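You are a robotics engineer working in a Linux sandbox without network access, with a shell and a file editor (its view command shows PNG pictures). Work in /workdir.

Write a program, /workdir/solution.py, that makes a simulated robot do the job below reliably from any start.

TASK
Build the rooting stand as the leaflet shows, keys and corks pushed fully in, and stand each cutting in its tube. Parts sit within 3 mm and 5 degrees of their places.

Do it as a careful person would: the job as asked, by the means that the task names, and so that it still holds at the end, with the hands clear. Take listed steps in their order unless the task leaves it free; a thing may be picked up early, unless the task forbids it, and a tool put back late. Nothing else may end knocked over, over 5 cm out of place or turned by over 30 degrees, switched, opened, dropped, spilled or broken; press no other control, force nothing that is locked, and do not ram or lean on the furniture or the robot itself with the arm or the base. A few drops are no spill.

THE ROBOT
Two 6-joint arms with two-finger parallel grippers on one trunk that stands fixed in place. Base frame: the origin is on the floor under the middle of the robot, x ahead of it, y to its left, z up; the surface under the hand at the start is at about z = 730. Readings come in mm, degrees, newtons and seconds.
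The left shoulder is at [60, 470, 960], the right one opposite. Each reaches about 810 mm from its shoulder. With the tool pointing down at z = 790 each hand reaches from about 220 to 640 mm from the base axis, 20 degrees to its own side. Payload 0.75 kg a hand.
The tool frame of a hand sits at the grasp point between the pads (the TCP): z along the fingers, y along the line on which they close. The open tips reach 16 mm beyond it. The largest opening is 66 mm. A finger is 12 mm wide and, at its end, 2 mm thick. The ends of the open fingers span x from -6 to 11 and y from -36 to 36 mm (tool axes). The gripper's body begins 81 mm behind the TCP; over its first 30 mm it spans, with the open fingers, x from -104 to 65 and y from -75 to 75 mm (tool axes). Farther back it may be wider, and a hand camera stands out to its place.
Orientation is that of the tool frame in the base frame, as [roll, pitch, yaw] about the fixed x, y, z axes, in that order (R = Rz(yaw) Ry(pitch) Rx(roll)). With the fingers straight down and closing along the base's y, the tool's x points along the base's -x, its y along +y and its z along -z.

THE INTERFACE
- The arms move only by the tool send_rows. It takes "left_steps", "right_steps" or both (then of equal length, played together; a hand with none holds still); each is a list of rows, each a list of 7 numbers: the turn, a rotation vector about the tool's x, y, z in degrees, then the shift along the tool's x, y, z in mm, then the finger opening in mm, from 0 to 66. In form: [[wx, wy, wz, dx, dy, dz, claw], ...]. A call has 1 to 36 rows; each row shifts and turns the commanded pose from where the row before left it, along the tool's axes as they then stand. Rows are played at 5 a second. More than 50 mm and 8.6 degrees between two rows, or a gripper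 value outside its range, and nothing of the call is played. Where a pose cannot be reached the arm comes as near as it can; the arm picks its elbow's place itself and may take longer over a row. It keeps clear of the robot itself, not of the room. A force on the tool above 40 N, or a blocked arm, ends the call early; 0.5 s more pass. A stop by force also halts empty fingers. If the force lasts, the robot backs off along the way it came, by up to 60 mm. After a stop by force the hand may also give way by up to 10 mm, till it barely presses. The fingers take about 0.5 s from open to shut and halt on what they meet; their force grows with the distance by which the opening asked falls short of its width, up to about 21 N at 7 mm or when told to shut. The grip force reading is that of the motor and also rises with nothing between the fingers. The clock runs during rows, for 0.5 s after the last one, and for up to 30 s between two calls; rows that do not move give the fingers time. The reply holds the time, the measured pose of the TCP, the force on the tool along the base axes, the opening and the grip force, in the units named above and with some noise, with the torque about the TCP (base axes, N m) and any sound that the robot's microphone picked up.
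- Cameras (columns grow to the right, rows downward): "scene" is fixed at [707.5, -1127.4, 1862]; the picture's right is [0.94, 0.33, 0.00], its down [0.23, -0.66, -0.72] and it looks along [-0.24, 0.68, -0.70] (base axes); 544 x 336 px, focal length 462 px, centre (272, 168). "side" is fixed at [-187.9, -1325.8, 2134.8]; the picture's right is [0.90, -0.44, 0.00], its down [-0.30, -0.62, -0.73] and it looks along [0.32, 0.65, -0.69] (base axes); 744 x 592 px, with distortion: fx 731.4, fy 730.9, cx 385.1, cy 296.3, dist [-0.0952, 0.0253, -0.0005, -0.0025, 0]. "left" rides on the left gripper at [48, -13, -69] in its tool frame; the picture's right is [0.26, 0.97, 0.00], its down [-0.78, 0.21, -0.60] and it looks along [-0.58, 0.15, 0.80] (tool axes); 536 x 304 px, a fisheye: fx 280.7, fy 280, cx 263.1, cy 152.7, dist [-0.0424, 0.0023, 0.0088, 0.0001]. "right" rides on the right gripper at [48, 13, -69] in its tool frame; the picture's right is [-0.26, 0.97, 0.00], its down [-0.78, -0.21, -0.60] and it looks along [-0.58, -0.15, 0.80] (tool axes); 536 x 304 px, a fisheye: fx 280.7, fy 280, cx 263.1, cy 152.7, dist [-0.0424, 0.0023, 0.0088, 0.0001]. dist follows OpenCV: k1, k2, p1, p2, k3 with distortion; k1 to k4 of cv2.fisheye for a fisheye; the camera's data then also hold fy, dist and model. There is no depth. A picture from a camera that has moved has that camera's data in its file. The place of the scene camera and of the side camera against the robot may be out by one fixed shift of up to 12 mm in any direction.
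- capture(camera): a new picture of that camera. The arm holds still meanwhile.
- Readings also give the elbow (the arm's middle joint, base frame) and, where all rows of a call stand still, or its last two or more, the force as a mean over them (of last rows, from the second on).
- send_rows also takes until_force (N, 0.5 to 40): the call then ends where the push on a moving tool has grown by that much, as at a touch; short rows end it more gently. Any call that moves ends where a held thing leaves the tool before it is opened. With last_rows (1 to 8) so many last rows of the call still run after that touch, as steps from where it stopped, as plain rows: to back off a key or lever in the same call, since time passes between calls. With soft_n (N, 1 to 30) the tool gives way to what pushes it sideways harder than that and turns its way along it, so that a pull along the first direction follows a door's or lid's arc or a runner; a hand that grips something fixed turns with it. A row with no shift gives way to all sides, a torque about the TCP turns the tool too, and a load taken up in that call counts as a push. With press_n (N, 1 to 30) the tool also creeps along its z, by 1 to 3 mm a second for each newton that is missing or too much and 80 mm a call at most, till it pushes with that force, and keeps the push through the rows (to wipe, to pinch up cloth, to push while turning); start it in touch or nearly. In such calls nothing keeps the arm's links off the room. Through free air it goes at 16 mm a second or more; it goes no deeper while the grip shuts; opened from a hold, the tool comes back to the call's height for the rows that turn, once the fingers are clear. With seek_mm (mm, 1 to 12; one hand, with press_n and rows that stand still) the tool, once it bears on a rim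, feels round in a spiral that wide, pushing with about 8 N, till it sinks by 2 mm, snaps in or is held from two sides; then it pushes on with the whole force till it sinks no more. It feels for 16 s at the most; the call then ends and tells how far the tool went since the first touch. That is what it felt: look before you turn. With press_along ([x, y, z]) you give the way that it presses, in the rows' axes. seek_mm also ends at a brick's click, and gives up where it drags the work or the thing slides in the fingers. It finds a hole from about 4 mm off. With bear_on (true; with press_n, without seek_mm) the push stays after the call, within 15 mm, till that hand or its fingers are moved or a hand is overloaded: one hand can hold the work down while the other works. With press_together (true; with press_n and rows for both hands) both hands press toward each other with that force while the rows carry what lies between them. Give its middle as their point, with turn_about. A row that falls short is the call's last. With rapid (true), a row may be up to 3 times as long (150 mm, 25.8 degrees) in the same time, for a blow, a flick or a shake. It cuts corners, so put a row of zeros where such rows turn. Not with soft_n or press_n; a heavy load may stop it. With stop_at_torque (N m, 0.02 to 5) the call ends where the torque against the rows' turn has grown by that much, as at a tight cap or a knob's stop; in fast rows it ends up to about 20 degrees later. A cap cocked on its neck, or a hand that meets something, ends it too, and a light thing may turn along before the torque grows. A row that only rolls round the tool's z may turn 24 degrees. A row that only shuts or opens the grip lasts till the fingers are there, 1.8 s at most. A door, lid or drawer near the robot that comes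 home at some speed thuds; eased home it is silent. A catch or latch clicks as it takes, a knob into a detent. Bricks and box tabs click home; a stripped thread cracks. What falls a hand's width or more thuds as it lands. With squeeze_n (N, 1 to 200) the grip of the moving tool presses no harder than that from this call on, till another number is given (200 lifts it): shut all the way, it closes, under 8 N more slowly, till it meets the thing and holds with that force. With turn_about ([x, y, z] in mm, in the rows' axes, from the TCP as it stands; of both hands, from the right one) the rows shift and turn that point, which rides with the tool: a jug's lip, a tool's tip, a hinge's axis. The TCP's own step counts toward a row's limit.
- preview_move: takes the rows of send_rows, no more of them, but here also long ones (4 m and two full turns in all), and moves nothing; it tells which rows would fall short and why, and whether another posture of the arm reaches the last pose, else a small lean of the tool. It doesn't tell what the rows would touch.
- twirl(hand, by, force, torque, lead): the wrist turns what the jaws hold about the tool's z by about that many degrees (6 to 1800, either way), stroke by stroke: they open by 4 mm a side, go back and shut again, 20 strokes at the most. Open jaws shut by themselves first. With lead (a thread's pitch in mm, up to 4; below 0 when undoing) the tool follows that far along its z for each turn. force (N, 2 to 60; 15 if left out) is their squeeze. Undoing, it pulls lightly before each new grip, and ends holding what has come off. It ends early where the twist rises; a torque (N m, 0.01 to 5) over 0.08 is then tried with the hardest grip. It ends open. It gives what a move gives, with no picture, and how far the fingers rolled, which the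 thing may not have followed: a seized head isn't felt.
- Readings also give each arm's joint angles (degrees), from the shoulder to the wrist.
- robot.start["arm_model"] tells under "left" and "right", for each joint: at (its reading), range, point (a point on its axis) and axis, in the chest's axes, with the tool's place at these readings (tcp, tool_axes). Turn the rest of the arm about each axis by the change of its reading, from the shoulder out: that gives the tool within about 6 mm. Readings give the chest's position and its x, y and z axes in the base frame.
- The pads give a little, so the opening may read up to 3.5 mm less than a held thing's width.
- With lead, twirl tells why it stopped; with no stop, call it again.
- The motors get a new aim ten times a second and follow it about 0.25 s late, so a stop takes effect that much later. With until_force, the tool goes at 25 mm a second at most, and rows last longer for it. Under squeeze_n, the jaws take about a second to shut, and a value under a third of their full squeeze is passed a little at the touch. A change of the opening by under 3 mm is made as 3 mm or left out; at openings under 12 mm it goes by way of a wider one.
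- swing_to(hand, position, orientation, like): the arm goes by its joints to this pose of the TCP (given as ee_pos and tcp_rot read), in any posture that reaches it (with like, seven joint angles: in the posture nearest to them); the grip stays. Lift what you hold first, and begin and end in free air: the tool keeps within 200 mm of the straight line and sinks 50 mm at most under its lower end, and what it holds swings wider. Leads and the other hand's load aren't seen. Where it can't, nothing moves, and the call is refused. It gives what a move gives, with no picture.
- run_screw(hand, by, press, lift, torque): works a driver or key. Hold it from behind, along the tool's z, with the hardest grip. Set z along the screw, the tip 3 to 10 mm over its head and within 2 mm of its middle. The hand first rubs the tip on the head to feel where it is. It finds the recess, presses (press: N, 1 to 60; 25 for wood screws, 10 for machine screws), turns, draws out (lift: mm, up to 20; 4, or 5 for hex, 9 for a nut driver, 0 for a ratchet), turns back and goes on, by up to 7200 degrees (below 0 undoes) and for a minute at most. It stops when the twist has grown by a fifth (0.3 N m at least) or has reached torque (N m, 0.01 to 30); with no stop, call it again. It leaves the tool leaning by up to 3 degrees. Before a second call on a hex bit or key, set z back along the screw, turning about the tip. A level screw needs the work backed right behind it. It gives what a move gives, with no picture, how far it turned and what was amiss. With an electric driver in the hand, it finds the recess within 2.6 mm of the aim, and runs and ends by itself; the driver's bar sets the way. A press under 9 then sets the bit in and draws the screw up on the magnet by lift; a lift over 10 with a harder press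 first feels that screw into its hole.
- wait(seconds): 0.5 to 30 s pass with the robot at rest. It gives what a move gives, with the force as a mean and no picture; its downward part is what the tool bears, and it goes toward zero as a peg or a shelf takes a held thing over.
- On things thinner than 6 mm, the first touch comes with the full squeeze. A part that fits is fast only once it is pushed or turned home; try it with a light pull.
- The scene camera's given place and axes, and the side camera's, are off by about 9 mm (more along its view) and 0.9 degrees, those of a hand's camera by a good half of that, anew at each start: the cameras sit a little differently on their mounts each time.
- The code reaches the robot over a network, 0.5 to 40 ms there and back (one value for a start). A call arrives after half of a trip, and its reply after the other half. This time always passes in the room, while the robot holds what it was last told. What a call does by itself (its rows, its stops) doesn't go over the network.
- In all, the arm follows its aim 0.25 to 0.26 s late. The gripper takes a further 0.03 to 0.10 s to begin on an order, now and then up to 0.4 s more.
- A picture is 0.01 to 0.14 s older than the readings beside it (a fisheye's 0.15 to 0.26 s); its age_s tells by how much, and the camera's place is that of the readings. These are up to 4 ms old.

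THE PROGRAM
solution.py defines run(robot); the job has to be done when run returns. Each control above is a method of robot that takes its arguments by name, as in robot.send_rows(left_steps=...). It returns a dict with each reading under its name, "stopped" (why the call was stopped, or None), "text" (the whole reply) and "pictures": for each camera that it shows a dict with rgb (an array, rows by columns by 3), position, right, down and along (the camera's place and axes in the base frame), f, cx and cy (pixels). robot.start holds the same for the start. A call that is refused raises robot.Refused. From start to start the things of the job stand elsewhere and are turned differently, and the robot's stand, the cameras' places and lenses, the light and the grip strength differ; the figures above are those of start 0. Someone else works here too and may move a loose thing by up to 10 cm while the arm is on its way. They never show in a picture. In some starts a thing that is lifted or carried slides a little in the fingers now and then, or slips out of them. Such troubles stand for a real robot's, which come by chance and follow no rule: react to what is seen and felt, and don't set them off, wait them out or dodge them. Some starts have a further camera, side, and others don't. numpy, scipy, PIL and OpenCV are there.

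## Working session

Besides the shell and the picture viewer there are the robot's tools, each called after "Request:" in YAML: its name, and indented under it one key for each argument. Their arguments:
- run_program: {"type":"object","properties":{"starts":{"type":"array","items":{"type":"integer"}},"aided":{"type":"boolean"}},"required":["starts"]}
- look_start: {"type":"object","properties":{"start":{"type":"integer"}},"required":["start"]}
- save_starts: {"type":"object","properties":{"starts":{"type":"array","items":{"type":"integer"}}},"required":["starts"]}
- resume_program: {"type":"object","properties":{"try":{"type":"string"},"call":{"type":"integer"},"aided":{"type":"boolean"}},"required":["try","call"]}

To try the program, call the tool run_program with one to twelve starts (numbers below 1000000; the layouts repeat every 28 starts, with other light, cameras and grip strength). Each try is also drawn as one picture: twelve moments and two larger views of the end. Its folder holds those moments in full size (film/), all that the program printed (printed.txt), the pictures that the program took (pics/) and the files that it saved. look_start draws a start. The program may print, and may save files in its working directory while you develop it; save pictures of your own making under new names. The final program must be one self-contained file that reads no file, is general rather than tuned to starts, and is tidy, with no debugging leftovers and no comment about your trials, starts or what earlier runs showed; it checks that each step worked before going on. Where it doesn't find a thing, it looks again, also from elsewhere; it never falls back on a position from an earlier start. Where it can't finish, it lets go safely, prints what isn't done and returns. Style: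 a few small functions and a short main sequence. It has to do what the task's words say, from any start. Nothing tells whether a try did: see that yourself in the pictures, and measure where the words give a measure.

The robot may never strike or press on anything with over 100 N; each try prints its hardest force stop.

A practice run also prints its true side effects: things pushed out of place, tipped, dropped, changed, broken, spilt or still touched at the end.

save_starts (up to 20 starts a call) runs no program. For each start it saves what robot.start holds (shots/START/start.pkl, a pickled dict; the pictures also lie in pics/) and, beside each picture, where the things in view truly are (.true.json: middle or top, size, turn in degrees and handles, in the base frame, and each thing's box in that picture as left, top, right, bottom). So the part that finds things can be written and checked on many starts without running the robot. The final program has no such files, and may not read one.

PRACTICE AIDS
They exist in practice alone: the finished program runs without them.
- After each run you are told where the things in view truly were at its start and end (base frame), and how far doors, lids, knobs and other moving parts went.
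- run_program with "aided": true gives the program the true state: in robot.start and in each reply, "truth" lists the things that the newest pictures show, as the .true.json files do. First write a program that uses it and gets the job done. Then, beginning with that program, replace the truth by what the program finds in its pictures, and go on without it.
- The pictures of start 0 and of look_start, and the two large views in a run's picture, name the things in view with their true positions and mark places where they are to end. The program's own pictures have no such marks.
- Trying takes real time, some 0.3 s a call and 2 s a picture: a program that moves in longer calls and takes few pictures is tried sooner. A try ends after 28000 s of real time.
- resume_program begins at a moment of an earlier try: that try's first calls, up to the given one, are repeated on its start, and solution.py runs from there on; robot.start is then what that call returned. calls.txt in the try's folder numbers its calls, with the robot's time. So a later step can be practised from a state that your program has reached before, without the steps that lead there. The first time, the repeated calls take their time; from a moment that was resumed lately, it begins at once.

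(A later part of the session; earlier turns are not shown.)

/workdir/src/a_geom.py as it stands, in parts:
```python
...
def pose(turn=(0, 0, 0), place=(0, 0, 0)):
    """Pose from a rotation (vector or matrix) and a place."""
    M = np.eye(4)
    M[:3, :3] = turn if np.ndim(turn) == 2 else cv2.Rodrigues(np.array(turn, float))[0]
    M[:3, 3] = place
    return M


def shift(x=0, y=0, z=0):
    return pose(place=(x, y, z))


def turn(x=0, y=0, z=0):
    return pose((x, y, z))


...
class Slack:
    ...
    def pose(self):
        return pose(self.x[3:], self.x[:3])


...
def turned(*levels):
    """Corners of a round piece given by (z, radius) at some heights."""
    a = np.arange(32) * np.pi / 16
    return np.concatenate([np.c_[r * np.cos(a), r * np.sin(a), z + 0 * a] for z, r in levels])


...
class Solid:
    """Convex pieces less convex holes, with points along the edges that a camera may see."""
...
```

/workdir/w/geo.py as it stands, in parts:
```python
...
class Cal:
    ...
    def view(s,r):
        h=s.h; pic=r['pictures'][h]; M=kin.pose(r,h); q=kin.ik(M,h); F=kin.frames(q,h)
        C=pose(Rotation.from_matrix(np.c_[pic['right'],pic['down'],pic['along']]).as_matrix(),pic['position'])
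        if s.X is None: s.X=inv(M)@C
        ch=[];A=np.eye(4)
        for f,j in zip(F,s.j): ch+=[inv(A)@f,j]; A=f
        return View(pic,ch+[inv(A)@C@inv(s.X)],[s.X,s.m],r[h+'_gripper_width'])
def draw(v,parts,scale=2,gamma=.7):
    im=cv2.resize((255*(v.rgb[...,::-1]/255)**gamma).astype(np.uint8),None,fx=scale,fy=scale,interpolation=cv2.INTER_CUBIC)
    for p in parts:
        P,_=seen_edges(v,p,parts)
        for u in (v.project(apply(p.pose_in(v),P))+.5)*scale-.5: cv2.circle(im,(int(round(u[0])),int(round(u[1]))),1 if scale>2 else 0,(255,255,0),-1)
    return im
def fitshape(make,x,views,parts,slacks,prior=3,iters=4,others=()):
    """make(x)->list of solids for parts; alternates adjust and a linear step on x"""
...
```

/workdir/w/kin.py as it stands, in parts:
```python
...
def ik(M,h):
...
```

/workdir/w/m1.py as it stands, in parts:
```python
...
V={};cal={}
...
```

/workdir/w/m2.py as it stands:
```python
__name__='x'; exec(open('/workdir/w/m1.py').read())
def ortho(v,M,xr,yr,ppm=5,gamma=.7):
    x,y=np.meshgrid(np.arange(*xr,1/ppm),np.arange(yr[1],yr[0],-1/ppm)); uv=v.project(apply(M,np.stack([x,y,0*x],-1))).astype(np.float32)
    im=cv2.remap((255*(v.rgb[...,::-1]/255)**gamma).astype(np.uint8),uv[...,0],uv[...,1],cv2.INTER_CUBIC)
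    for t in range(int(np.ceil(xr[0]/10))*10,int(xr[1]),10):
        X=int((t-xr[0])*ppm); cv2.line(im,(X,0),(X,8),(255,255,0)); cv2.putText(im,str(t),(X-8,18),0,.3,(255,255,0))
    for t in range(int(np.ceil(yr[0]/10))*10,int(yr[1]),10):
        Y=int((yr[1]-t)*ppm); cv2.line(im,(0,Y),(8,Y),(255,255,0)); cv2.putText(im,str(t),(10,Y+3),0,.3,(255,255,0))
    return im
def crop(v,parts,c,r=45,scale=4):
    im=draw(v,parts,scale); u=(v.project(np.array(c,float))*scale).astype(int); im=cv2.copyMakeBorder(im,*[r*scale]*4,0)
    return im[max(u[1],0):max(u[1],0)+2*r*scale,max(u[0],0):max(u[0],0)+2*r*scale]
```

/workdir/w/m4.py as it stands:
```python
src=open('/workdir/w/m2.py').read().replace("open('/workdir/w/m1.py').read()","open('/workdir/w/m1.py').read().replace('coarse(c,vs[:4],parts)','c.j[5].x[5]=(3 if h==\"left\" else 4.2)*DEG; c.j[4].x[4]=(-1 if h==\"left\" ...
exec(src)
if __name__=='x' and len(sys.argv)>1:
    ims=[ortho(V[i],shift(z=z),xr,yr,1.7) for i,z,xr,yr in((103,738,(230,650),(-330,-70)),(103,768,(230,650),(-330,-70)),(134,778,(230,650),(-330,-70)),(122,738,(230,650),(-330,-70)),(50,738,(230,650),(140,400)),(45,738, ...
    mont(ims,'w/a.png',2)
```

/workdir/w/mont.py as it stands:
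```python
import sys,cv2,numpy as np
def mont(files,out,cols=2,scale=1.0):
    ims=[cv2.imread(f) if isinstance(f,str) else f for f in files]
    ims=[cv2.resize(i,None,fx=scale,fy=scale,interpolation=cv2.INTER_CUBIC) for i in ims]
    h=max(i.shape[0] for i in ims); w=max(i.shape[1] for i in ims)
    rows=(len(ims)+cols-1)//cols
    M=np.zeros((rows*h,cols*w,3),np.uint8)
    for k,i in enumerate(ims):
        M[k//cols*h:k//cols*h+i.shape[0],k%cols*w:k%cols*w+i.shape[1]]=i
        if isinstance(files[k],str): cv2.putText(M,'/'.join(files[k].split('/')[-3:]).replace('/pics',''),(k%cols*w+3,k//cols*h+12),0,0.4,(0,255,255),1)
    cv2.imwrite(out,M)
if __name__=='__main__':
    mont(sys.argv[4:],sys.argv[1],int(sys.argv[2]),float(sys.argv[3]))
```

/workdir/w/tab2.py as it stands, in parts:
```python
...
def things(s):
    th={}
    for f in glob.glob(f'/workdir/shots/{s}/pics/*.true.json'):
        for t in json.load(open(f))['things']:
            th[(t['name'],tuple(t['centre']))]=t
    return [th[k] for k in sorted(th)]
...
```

View /workdir/w/a.png

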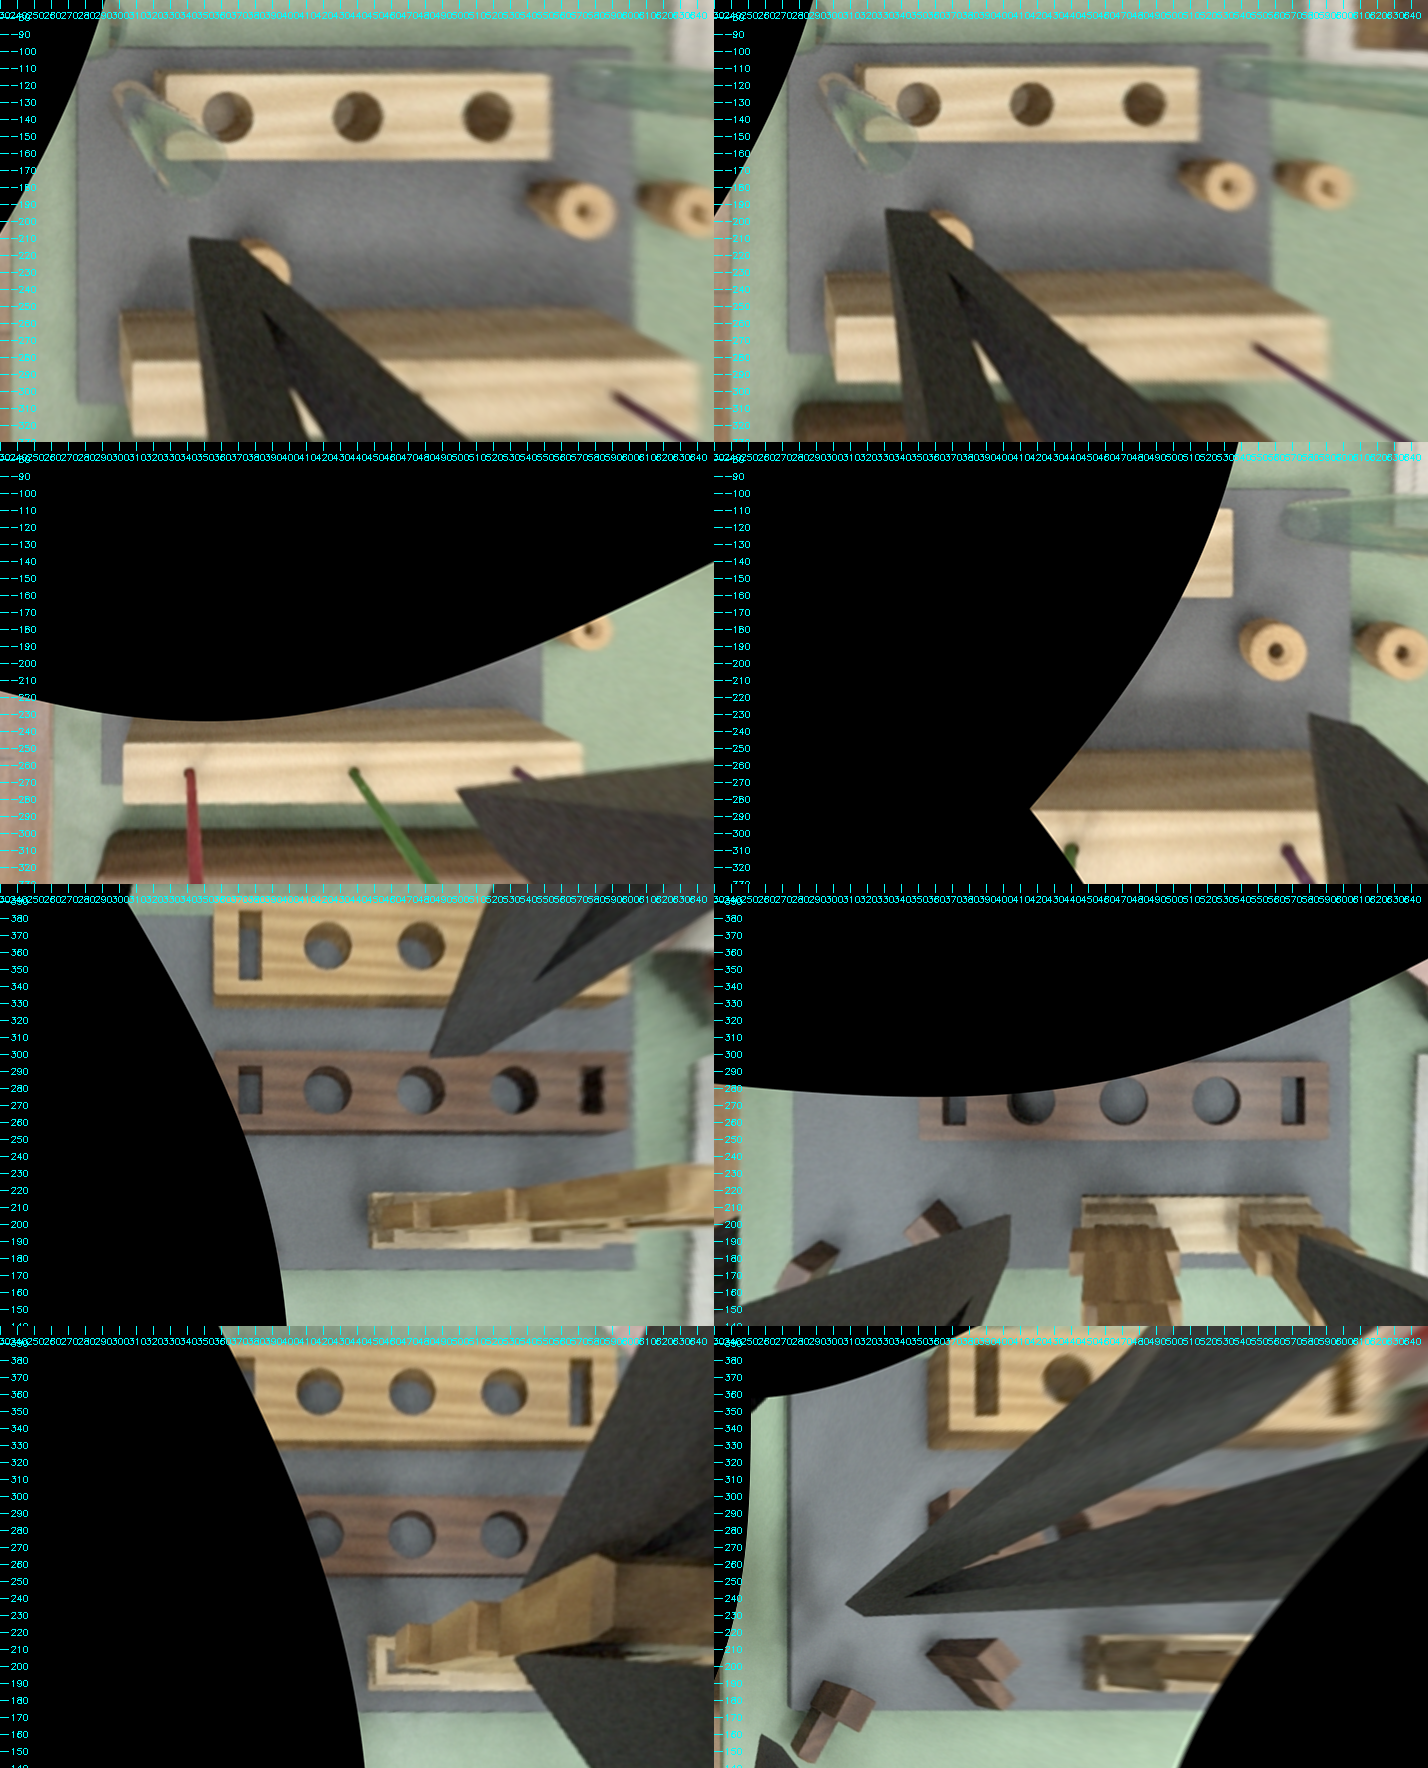

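View /workdir/w/b.png

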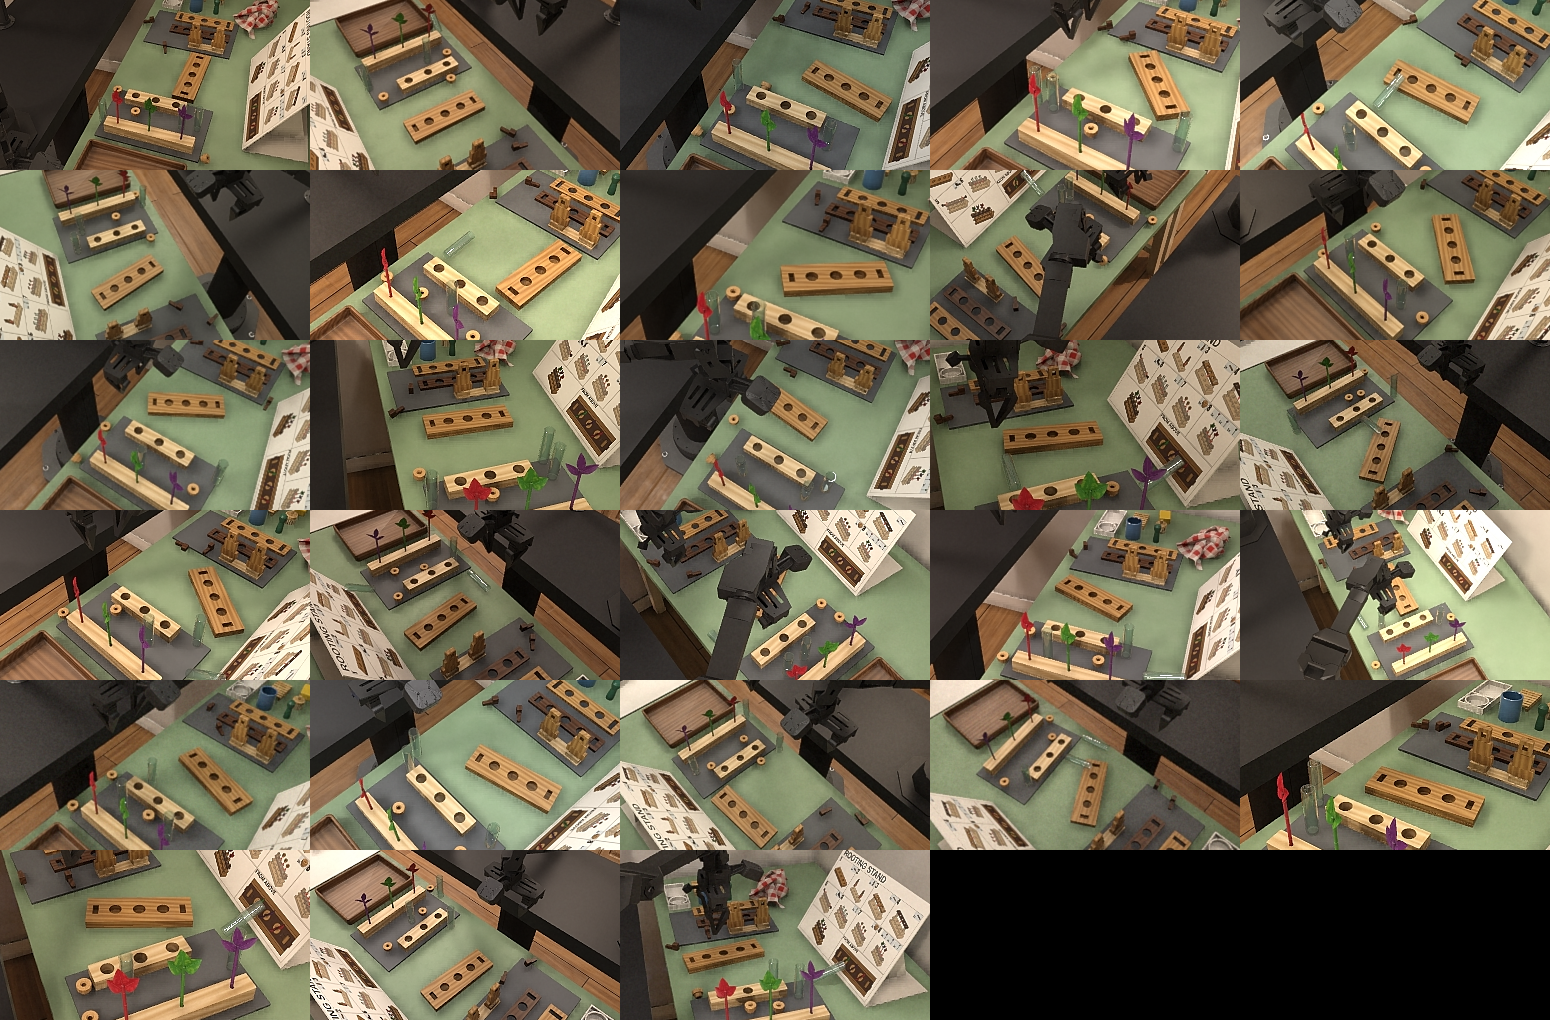

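```bash
cd /workdir; cat > w/m5.py <<'E'
exec(open('/workdir/w/m4.py').read())
def rb(x):
    a,b,ty,ta,tb,th,hs,hr,cy,ca,cb,ch=x
    return Solid([box(-a,a,-b,b,0,8),box(-ta,ta,ty-tb,ty+tb,7,th)-[20,0,0],box(-ca,ca,cy-cb,cy+cb,7,ch)],[turned((12,hr),(th,hr))+[k*hs-20,ty,0] for k in(-1,0,1)]+[turned((12,3.2),(ch,3.2))+[k*98,cy,0] for k in(-1,0,1)])
def rb(x):
    a,b,ty,ta,tb,th,hs,hr,cy,ca,cb,ch,tx=x
    return Solid([box(-a,a,-b,b,0,8),box(tx-ta,tx+ta,ty-tb,ty+tb,7,th),box(-ca,ca,cy-cb,cy+cb,7,ch)],[turned((12,hr),(th,hr))+[k*hs+tx,ty,0] for k in(-1,0,1)])
RX=[163,104,70,98,22,38,66,13.5,-67,137,18,44,-20]
R=P_(rb(RX),shift(439,-201,730),[3,3,.1],[.01,.01,1])
def cork(x):
    r,h,r1,r0,hr,hr0,hd=x
    return Solid([turned((h,r),(21,r)),turned((0,r0),(h+.2,r1))],[turned((21,hr),(21-hd,hr0))])
CX=[14.5,13,11.5,10,6,3.5,4]
cs=[P_(cork(CX),shift(*t['centre'][:2],t['foot_top_z'][0]),[.5,.5,.1],.01) for t in tab2.things(21) if t['name']=='cork collar']
vs=[V[i] for i in(103,110,115,122,129,134,41,45)]
for _ in range(2): x,sd=fitshape(lambda x:[rb(x)],RX,vs,[R],[R.slack]+cal['right'].j+[cal['right'].m]+[v.hand_slack for v in vs],iters=8,others=parts+ups+cs); RX=x; print(x,sd,R.slack.x)
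x,sd=fitshape(lambda x:[cork(x)]*3,CX,vs,cs,[c.slack for c in cs],iters=8,others=[R]); print(x,sd)
def lb(x):
    a,b,hx,hy,ha,hb,sa,sb,sh=x
    return Solid([box(-a,a,-b,b,0,8),box(hx-ha,hx+ha,hy-hb,hy+hb,7,13)]+[box(hx+k-sa,hx+k+sa,hy-sb,hy+sb,12,sh) for k in(-44,44)])
LX=[163,108,72,-80,66,16,20,12,24]
Lb=P_(lb(LX),shift(440,282,730),[3,3,.1],[.01,.01,1]); lv=[V[i] for i in(2,41,45,50,54,60,66,70,74,79,82,90)]
for _ in range(2): x,sd=fitshape(lambda x:[lb(x)],LX,lv[:-1],[Lb],[Lb.slack],iters=8,others=parts+ups); LX=x; print(x,sd,Lb.slack.x)
Y=pose(np.array([[0,0,1],[1,0,0],[0,1,0.]]))
def side(v,p,xr,yr,ppm):
    d=v.eye-p; return ortho(v,shift(*p)@turn(z=np.arctan2(d[1],d[0]))@Y,xr,yr,ppm)
mont([draw(V[i],parts+ups+cs+[R,Lb],1.3) for i in(103,134,54,86)],'w/a.png',2)
ims=[side(V[122],np.array([573,-117,738.]),(-25,25),(-15,115),4),side(V[41],np.array([573,-117,738.]),(-25,25),(-15,115),4),ortho(V[129],shift(437,-269,742)@turn(z=60*DEG)@Y,(-35,35),(55,185),4),ortho(V[110],shift(274,-84,830),(-25,25),(-25,25),4),ortho(V[115],shift(373,-218,759),(-25,25),(-25,25),4),side(V[122],np.array([622,-188,730.]),(-25,25),(-15,45),4)]
mont(ims,'w/b.png',6)
E
time python3 w/m5.py | tail -5
```

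```text
[163.95 104.12  69.47  99.32  21.88  35.02  67.64  13.3  -66.42 138.65  18.19  44.6  -19.44] [0.06 0.05 0.04 0.09 0.04 0.06 0.1  0.05 0.1  0.11 0.05 0.11 0.07] [ 0.68 -0.34  0.01 -0.   -0.    0.  ]
[164.27 104.34  69.36  99.75  21.95  34.21  67.93  13.39 -66.38 139.17  18.19  44.46 -19.34] [0.06 0.05 0.04 0.09 0.04 0.06 0.1  0.05 0.1  0.1  0.05 0.1  0.07] [ 0.71 -0.35  0.06  0.   -0.    0.  ]
[14.27 10.9  13.98  7.82  4.01  3.97  1.93] [0.05 0.17 0.37 0.16 0.06 0.11 0.2 ]
[164.11 107.73  72.2  -79.18  65.84  16.02  19.51  12.7   27.1 ] [0.04 0.03 0.08 0.03 0.11 0.04 0.08 0.05 0.13] [-0.08 -0.76 -0.28  0.   -0.   -0.  ]
[164.1  107.31  72.21 -78.76  65.81  16.02  19.49  12.74  27.15] [0.04 0.03 0.08 0.03 0.11 0.04 0.08 0.05 0.13] [-0.1  -1.18 -0.27  0.   -0.   -0.  ]
real	0m25.793s
user	0m31.471s
sys	0m0.318s
```

View /workdir/w/a.png

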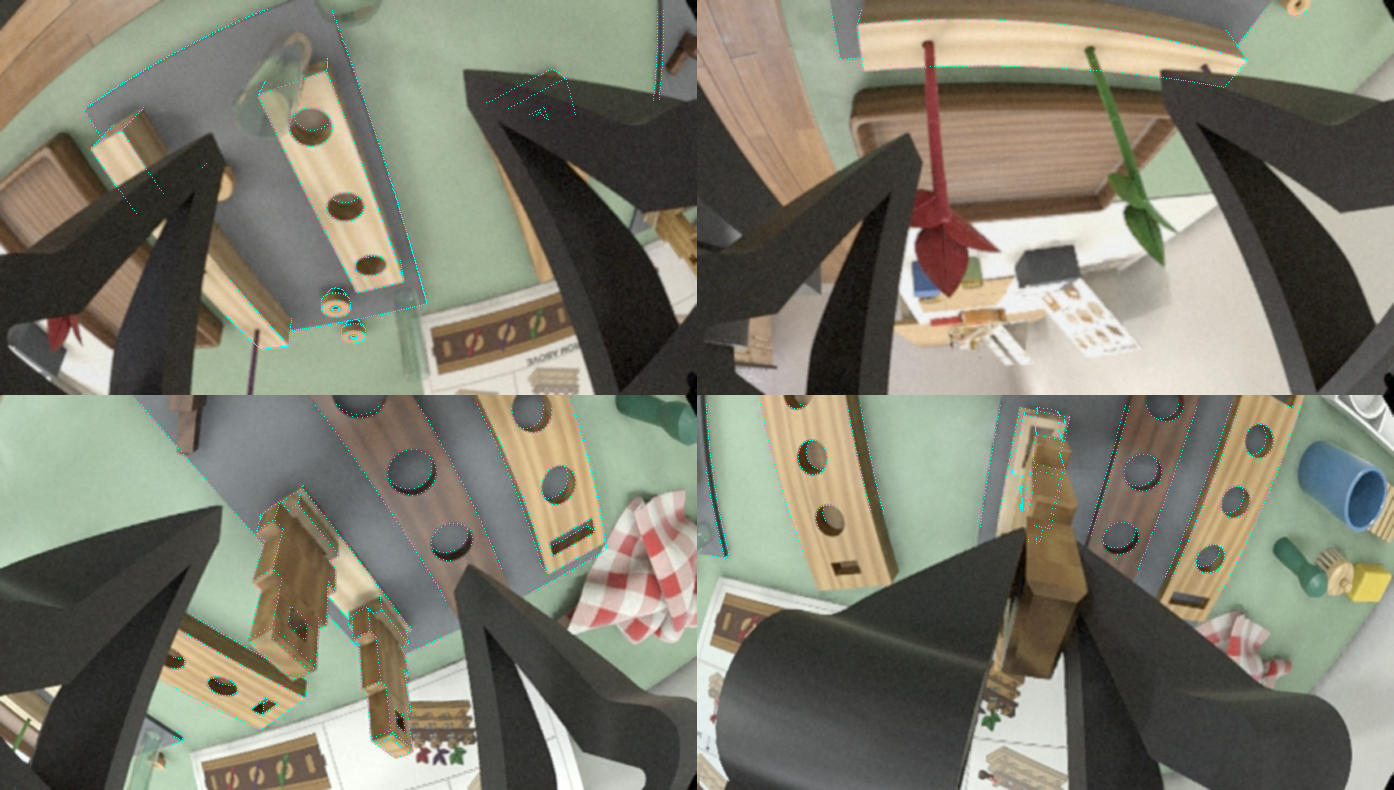

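View /workdir/w/b.png

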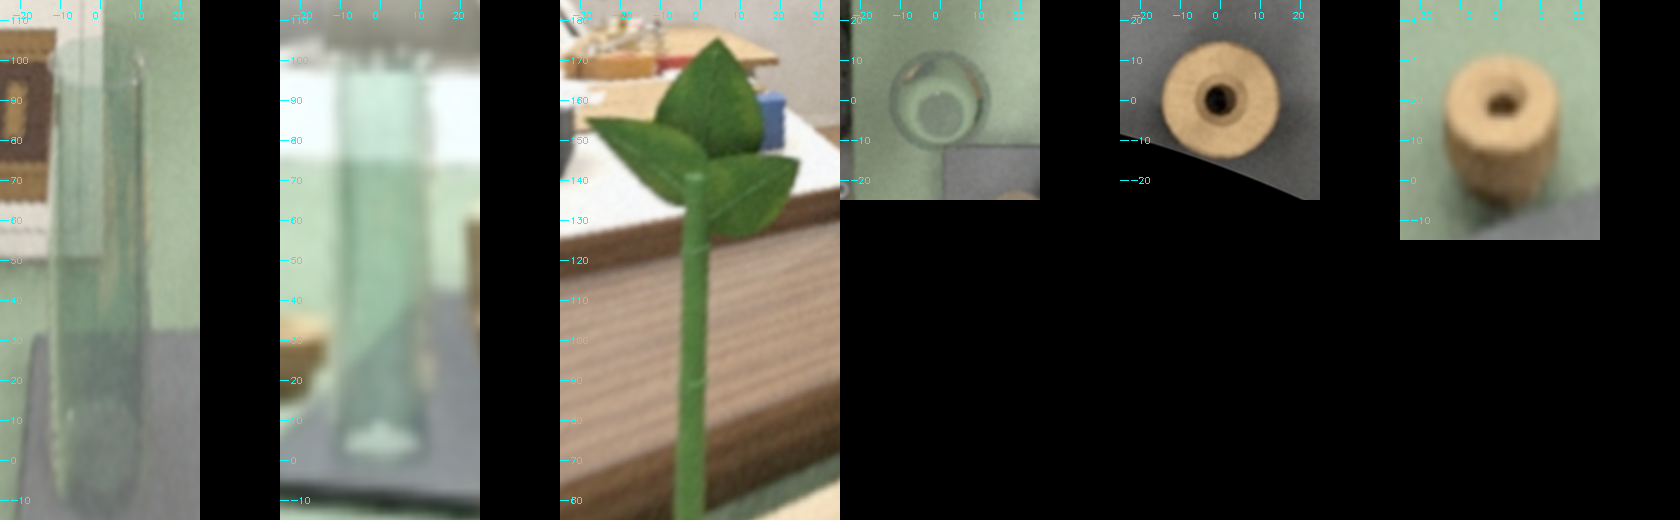

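```bash
cd /workdir
cat > w/t1.py <<'E'
import sys,json,glob,cv2,numpy as np; sys.path.insert(0,'/workdir/w')
from mont import mont
ims=[]
for s in range(28):
  for h in('right','left'):
    im=cv2.imread(f'shots/{s}/pics/000_{h}.png')
    for t in json.load(open(f'shots/{s}/pics/000_{h}.true.json'))['things']:
        if t['name']=='rooting tube':
            b=t['box']; c=np.array([(b[0]+b[2])//2,(b[1]+b[3])//2],int)
            if not(25<c[0]<510 and 25<c[1]<280): continue
            p=cv2.copyMakeBorder(im,50,50,50,50,0)[c[1]:c[1]+100,c[0]:c[0]+100]
            g=np.log(cv2.GaussianBlur(p.astype(np.float32),(0,0),1)+8)
            tint=(g[...,0]+g[...,1])/2-g[...,2]
            tt=np.clip((tint-np.median(tint))*600+128,0,255).astype(np.uint8)
            o=np.hstack([p,cv2.cvtColor(tt,8)]); cv2.putText(o,f"{s} {t['tilt']}",(2,10),0,.35,(0,255,255)); ims.append((t['tilt'],o))
ims.sort(key=lambda a:-a[0]); print(len(ims))
mont([i[1] for i in ims[:30]],'w/a.png',5,1.6)
E
python3 w/t1.py
```

```text
Traceback (most recent call last):
  File "/workdir/w/t1.py", line 9, in <module>
    b=t['box']; c=np.array([(b[0]+b[2])//2,(b[1]+b[3])//2],int)
      ~^^^^^^^
KeyError: 'box'
```

View /workdir/w/a.png

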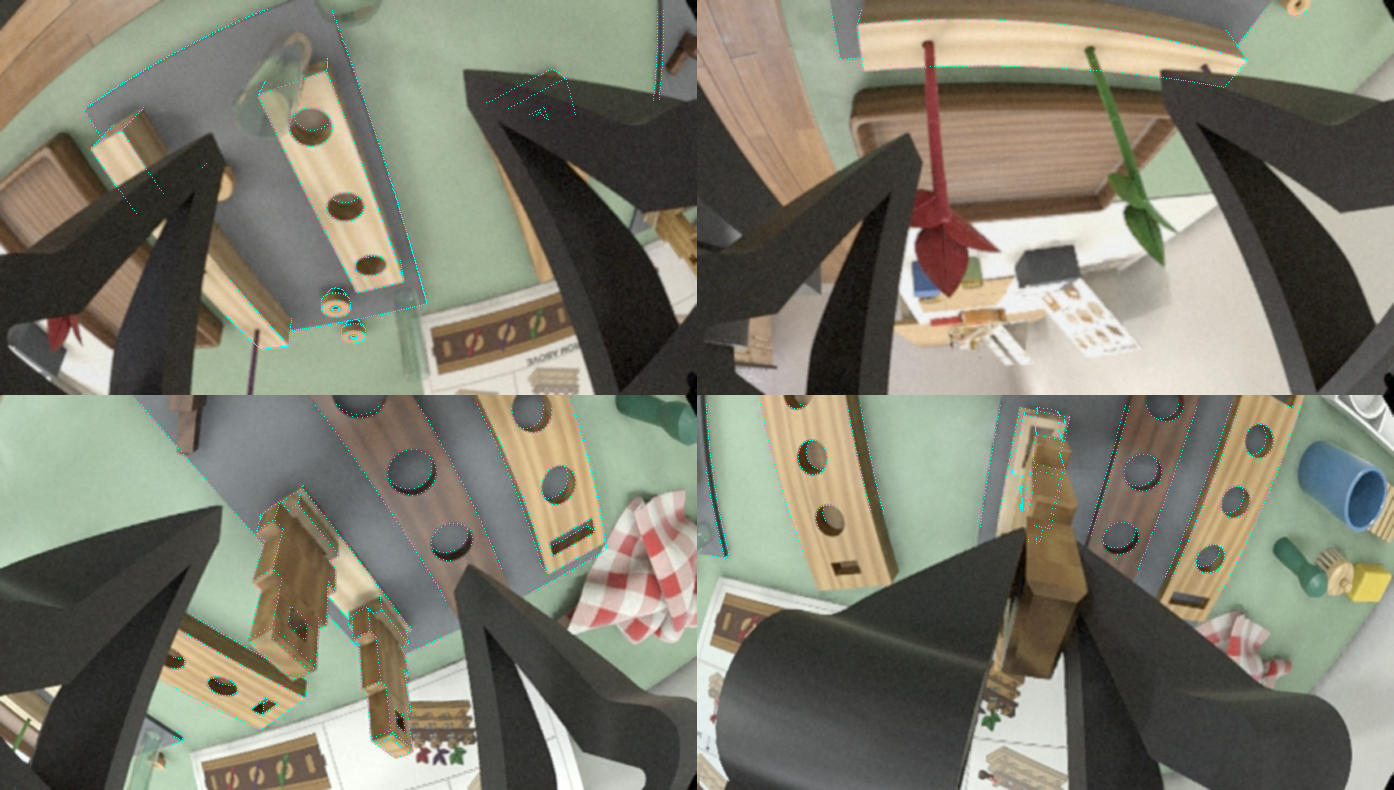

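```bash
cd /workdir; python3 - <<'E'
import sys,pickle; sys.path.insert(0,'w')
from kin import *
np.set_printoptions(precision=2,suppress=True,linewidth=170)
L=pickle.load(open('runs/006_start0/log.pkl','rb'))
G=[r for r in L if r['kind']=='go']
q0=ik(G[1]['cmd'],'left')
for r in G[1:60:2]+G[59:]:
    qc=ik(r['cmd'],'left'); q=ik(pose(r,'left'),'left')
    print(r['tag'][:4],np.degrees(qc-q0),np.degrees(q-qc),np.array(r['left_contact_force']))
print(G[5]['text'])
print(L[0]['arm_model']['left'])
E
```

```text
 [0. 0. 0. 0. 0. 0.] [-0.05 -0.44  0.61 -0.52  0.34  0.59] [-8.1  3.2  0.7]
step [0.08 0.25 0.18 0.18 0.17 0.18] [-0.14 -0.27  0.32 -0.7   0.12  0.17] [-7.   2.5  0.3]
step [0.22 0.75 0.53 0.52 0.52 0.53] [-0.12 -0.41 -0.   -0.93 -0.29  0.11] [-0.6 -0.9  3. ]
step [0.37 1.25 0.87 0.87 0.87 0.87] [ 0.06 -0.25 -0.22 -0.84 -0.11  0.52] [-0.6 -0.4  3.2]
step [0.52 1.75 1.23 1.22 1.22 1.23] [-0.08 -0.44  0.11 -0.9  -0.32  0.41] [ 0.6 -0.5  2.3]
step [0.55 1.83 1.28 1.28 1.28 1.28] [-0.12 -0.17  0.06 -0.78  0.04  0.32] [-4.7  1.6  0.6]
step [0.45 1.5  1.05 1.05 1.05 1.05] [-0.02  0.2   0.23 -0.6  -0.02  0.38] [-4.9  1.8 -0.8]
step [0.35 1.17 0.82 0.82 0.82 0.82] [ 0.1   0.55  0.3  -0.54  0.    0.29] [-2.5  0.7 -0.4]
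step [0.25 0.83 0.58 0.58 0.58 0.58] [ 0.05  0.91  0.39 -0.43  0.16  0.51] [-3.3  1.5 -2.5]
step [0.15 0.5  0.35 0.35 0.35 0.35] [ 0.05  1.15  0.24 -0.6   0.1   0.35] [ 3.  -1.2 -3.9]
step [0.05 0.17 0.12 0.12 0.12 0.12] [ 0.08  1.14  0.35 -0.64 -0.08  0.65] [ 6.  -2.4 -3.9]
step [-0.05 -0.17 -0.12 -0.12 -0.12 -0.12] [ 0.2   1.35  0.38 -0.54  0.13  0.61] [ 2.6 -0.5 -4.2]
step [-0.15 -0.5  -0.35 -0.35 -0.35 -0.35] [ 0.02  1.3   0.39 -0.45  0.17  0.23] [ 3.2 -0.8 -3.7]
step [-0.25 -0.83 -0.58 -0.58 -0.58 -0.58] [ 0.1   1.41  0.31 -0.55  0.31  0.29] [ 1.   0.3 -4. ]
step [-0.35 -1.17 -0.82 -0.82 -0.82 -0.82] [-0.06  1.28  0.23 -0.57  0.04  0.03] [ 4.4 -1.2 -4.8]
step [-0.45 -1.5  -1.05 -1.05 -1.05 -1.05] [ 0.02  1.37  0.28 -0.45  0.12  0.3 ] [ 2.7 -1.1 -4.5]
step [-0.55 -1.83 -1.28 -1.28 -1.28 -1.28] [ 0.11  1.45  0.34 -0.54  0.35  0.38] [ 3.6 -0.1 -4.5]
step [-0.55 -1.83 -1.28 -1.28 -1.28 -1.28] [ 0.07  1.24 -0.09 -0.66 -0.13  0.26] [ 6.4 -2.9 -3.1]
step [-0.45 -1.5  -1.05 -1.05 -1.05 -1.05] [-0.04  0.82 -0.21 -0.67 -0.29  0.04] [ 4.7 -1.4 -0.9]
step [-0.35 -1.17 -0.82 -0.82 -0.82 -0.82] [-0.06  0.49 -0.17 -0.9  -0.09  0.32] [-1.8  0.9 -0.5]
step [-0.25 -0.83 -0.58 -0.58 -0.58 -0.58] [-0.09  0.15 -0.29 -0.91 -0.12  0.18] [-0.1 -1.1  1.7]
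step [-0.15 -0.5  -0.35 -0.35 -0.35 -0.35] [-0.18 -0.05 -0.4  -0.9  -0.1   0.01] [-0.8  0.   2.4]
step [-0.05 -0.17 -0.12 -0.12 -0.12 -0.12] [-0.17  0.08 -0.45 -0.67  0.    0.22] [-1.9 -0.2  1.9]
step [0.05 0.17 0.12 0.12 0.12 0.12] [-0.22 -0.08 -0.25 -0.9  -0.16 -0.06] [-2.4  0.6  1.1]
step [0.15 0.5  0.35 0.35 0.35 0.35] [-0.11  0.04 -0.32 -0.74  0.1   0.35] [-3.8  1.1  1.4]
step [0.25 0.83 0.58 0.58 0.58 0.58] [-0.04 -0.22 -0.26 -0.95 -0.08  0.25] [ 1.  -0.3  2.6]
step [0.35 1.17 0.82 0.82 0.82 0.82] [-0.01 -0.2  -0.31 -0.8  -0.11  0.36] [ 0.3 -0.2  3.5]
step [0.45 1.5  1.05 1.05 1.05 1.05] [-0.06 -0.32 -0.22 -0.77 -0.1   0.05] [-1.5  0.4  1.8]
step [0.55 1.83 1.28 1.28 1.28 1.28] [-0.14 -0.33 -0.28 -0.84 -0.17  0.15] [ 0.9 -0.7  2.9]
 [ 0.04  5.41 -2.99  3.77 -1.58 -0.64] [-0.02 -0.28  0.51 -0.85  0.22  0.25] [-8.1  2.4  2.1]
 [ 0.04  5.41 -2.99  3.77 -1.58 -0.64] [-0.02 -0.28  0.51 -0.85  0.22  0.25] [-8.1  2.4  2.1]
dith [-0.  0.  0.  0.  0.  0.] [-0.04  0.54 -0.19 -0.69 -0.22  0.12] [ 5.9 -1.3  1.3]
 [ 1.18 -1.09  0.42 -3.97  2.13  0.32] [-0.19  1.62 -0.58 -0.26 -0.06 -0.  ] [10.4 -3.8 -2.5]
dith [-0.  0.  0.  0.  0.  0.] [ 0.29  0.62  0.23 -0.76  0.04  0.58] [-2.7  1.6 -2.8]
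 [-0.61  3.46 -1.65 -0.39 -3.07 -0.81] [ 0.09 -0.39  0.6  -0.31  0.5   0.18] [-8.3  3.8  2.1]
dith [-0.  0.  0.  0.  0.  0.] [ 0.04  0.61  0.07 -0.77  0.07  0.29] [ 1.8 -0.6 -0.4]
 [-1.07 -2.85  2.1  -1.84 -0.12  4.04] [-0.15  1.36 -0.54 -0.41  0.06 -0.25] [10.  -3.5 -1. ]
dith [-0.  0.  0.  0.  0.  0.] [-0.2   0.7   0.16 -0.76  0.09  0.29] [-3.1  1.1 -1.3]
 [ 1.66  2.7   0.35 -1.87 -2.85  3.95] [-0.26 -0.3  -0.17 -0.49  0.01 -0.06] [1.4 0.1 3.4]
dith [-0.  0.  0.  0.  0.  0.] [ 0.11  0.29  0.33 -0.78 -0.08  0.26] [-1.2  0.6  0.2]
 [ 0.06 -4.61  1.04  2.32  0.95  3.51] [ 0.09  1.18 -0.03 -1.01 -0.24  0.15] [10.  -3.5 -0.8]
dith [-0.  0.  0.  0.  0.  0.] [-0.06  0.76 -0.51 -0.86  0.26  0.06] [ 6.6 -2.5  0.8]
 [-1.66  0.34 -0.34 -3.68  1.19  2.96] [-0.06  0.43 -0.16 -0.4  -0.2  -0.13] [ 1.2 -0.5  0.3]
dith [-0.  0.  0.  0.  0.  0.] [-0.    0.45  0.21 -0.87  0.17  0.19] [-3.6  1.  -1.3]
 [ 0.33 -2.88  2.86  0.08  0.09  2.13] [-0.31  1.34 -0.27 -0.81  0.   -0.22] [10.1 -3.4 -2.5]
dith [-0.  0.  0.  0.  0.  0.] [-0.09  0.57  0.48 -0.69 -0.26  0.  ] [ 2.1  0.3 -1.9]
time_s: 6.7
left_ee_pos: [456.0, 290.9, 885.2]
left_tcp_rot: [179.0, -10.4, -110.2]
left_contact_force: [-0.6, -0.9, 3.0]
left_torque: [-0.11, -0.17, 0.07]
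left_gripper_width: 65.9
left_gripper_force: 0.0
left_joint angles: [19.6, 22.2, 0.0, 94.3, 11.5, 65.1, 84.2]
left_elbow: [218.9, 412.8, 1214.9]
right_ee_pos: [311.0, -733.2, 1077.0]
right_tcp_rot: [179.0, -1.2, 179.8]
right_contact_force: [1.6, -0.8, 1.8]
right_torque: [0.06, 0.07, 0.01]
right_gripper_width: 65.9
right_gripper_force: 0.1
right_joint angles: [-46.2, 2.0, 0.0, 84.4, -0.2, 95.2, -46.1]
right_elbow: [108.0, -521.1, 1258.1]
left joints allow a turn about the tool's z of: [260.0, -90.0]
chest position: [0.0, -0.0, 960.2]
chest axes: [[1.0, 0.0, 0.0], [0.0, 1.0, 0.0], [0.0, 0.0, 1.0]]
{'at': [60.25, 14.28, 0.0, 67.54, 0.09, 99.09, 60.02], 'range': [[-175.0, 175.0], [-104.0, 70.0], [0.0, 0.0], [2.0, 178.0], [-175.0, 175.0], [-105.0, 126.0], [-175.0, 175.0]], 'point': [[60.0, 470.0, -48.1], [60.0, 470.0, 0.0], [60.0, 470.0, 0.0], [125.3, 355.7, 276.1], [223.6, 183.8, 304.5], [272.7, 97.9, 318.7], [271.7, 99.2, 214.0]], 'axis': [[0.0, 0.0, -1.0], [0.8682, 0.4962, 0.0], [0.0, 0.0, 0.0], [0.8682, 0.4962, 0.0], [-0.4912, 0.8593, -0.1423], [0.8683, 0.496, -0.0016], [0.0093, -0.013, 0.9999]], 'slides': [False, False, False, False, False, False, False], 'tcp': [270.9, 100.5, 119.0], 'tool_axes': [[-1.0, 0.0034, 0.0085], [0.0036, 0.9999, 0.013], [-0.0085, 0.013, -0.9999]]}
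```

```bash
cd /workdir; cat > w/m6.py <<'E'
exec(open('/workdir/w/m4.py').read())
import json
for s in range(28):
    th=tab2.things(s); g=lambda n:[t for t in th if t['name']==n]
    n=g('narrow rail'); c=g('green cutting'); d=pickle.load(open(f'shots/{s}/start.pkl','rb'))
    print(s,n and (n[0]['centre'],n[0]['yaw']),c and c[0]['centre'],np.array(d['left_ee_pos']).round(),np.array(d['right_ee_pos']).round(),d['left_joint angles'][-1],d['right_joint angles'][-1],set(t['name'] for t in th)-{'narrow rail','wide rail','green cutting','red cutting','purple cutting','cork collar','rooting tube','stand base','stand upright','tenon key'})
vs=[cal['left'].view(L[i]) for i in(32,34)]
mont([cv2.resize(draw(v,[],1,.5),None,fx=1.4,fy=1.4) for v in vs]+[crop(V[86],[],V[86].hand[:3,3],70,5),crop(V[82],[],V[82].hand[:3,3],70,5)],'w/a.png',2)
E
python3 w/m6.py | tail -28 && echo ok
```

```text
0 ([470.0, 274.0, 743.0], 0.0) [442.0, -270.0, 830.0] [ 271.  100. 1079.] [ 311. -733. 1077.] 60.0 -46.1 set()
1 ([468.0, 221.0, 743.0], -1.0) [437.0, -319.0, 830.0] [ 282.   62. 1062.] [ 336. -248. 1042.] 61.2 38.8 set()
2 ([470.0, 324.0, 743.0], 0.0) [435.0, -222.0, 830.0] [390. 148. 979.] [ 264. -119. 1072.] 44.1 59.7 set()
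3 ([470.0, 274.0, 743.0], 0.0) [449.0, -264.0, 830.0] [335. 112. 979.] [ 386. -157.  979.] 52.2 43.5 set()
4 ([520.0, 324.0, 743.0], 0.0) [491.0, -229.0, 830.0] [ 316.  156. 1040.] [ 334. -113. 1019.] 50.5 52.2 set()
5 ([515.0, 213.0, 743.0], 0.0) [487.0, -319.0, 830.0] [ 282.   63. 1062.] [ 351. -227. 1081.] 61.2 39.7 set()
6 ([470.0, 374.0, 743.0], 0.0) [435.0, -174.0, 830.0] [ 315.  162. 1034.] [ 277.  -80. 1054.] 50.2 60.5 set()
7 ([466.0, 262.0, 743.0], -3.0) [437.0, -269.0, 830.0] [ 275.   89. 1056.] [ 269. -105. 1078.] 60.3 59.8 set()
8 ([520.0, 224.0, 743.0], 0.0) [487.0, -319.0, 830.0] [ 275.   88. 1056.] [ 310. -170. 1080.] 60.3 50.0 set()
9 ([470.0, 224.0, 743.0], 0.0) [437.0, -332.0, 830.0] [ 333.  114. 1004.] [ 423. -303. 1015.] 52.1 24.5 set()
10 ([520.0, 274.0, 743.0], 0.0) [487.0, -269.0, 830.0] [ 336.  110. 1033.] [ 391. -145.  979.] 52.2 44.3 set()
11 ([515.0, 218.0, 743.0], 1.0) [499.0, -327.0, 830.0] [ 271.  102. 1090.] [ 310. -168. 1083.] 60.0 50.1 set()
12 ([515.0, 218.0, 743.0], -1.0) [504.0, -326.0, 830.0] [332. 119. 979.] [ 396. -258. 1061.] 51.9 32.0 set()
13 ([470.0, 374.0, 743.0], 0.0) [454.0, -187.0, 830.0] [ 378.  278. 1063.] [347. -60. 978.] 31.0 54.7 set()
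14 ([568.0, 215.0, 743.0], -1.0) [542.0, -317.0, 830.0] [347.  60. 978.] [ 406. -235. 1012.] 54.7 33.9 set()
15 ([458.0, 271.0, 743.0], -1.0) [437.0, -269.0, 830.0] [ 268.  109. 1070.] [ 366. -198. 1009.] 59.8 41.3 set()
16 ([470.0, 324.0, 743.0], 0.0) [426.0, -207.0, 830.0] [ 372.  190. 1010.] [ 389. -148.  979.] 41.8 44.1 set()
17 ([501.0, 235.0, 743.0], -1.0) [486.0, -331.0, 830.0] [ 285.   45. 1038.] [ 340. -243. 1080.] 61.8 38.8 set()
18 ([520.0, 324.0, 743.0], 0.0) [487.0, -219.0, 830.0] [ 262.  123. 1091.] [ 281.  -64. 1069.] 59.6 61.2 set()
19 ([539.0, 220.0, 743.0], 4.0) [496.0, -318.0, 830.0] [ 346.   67. 1026.] [ 359. -212. 1034.] 54.3 40.6 set()
20 ([451.0, 384.0, 743.0], 0.0) [437.0, -169.0, 830.0] [ 329.  258. 1099.] [ 346.  -66. 1020.] 38.1 54.3 set()
21 ([470.0, 274.0, 743.0], 0.0) [437.0, -269.0, 830.0] [ 276.   87. 1058.] [ 323. -141. 1015.] 60.4 51.1 set()
22 ([470.0, 374.0, 743.0], 0.0) [437.0, -169.0, 830.0] [ 354.  224. 1073.] [ 341.  -89. 1025.] 39.8 53.3 set()
23 ([470.0, 274.0, 743.0], 0.0) [475.0, -255.0, 830.0] [ 324.  142. 1050.] [ 369. -194. 1030.] 51.0 41.4 set()
24 ([466.0, 258.0, 743.0], 4.0) [443.0, -235.0, 830.0] [332. 119. 979.] [ 314. -164. 1107.] 51.8 50.2 set()
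25 ([453.0, 259.0, 743.0], 3.0) [443.0, -255.0, 830.0] [ 270.  103. 1087.] [ 306. -179. 1104.] 60.0 49.7 set()
26 ([470.0, 274.0, 743.0], 0.0) [437.0, -269.0, 830.0] [331. 121. 979.] [ 312. -164. 1083.] 51.9 50.1 set()
27 ([470.0, 324.0, 743.0], 0.0) [437.0, -219.0, 830.0] [ 321.  148. 1059.] [342. -82. 979.] 50.7 53.7 set()
ok
```

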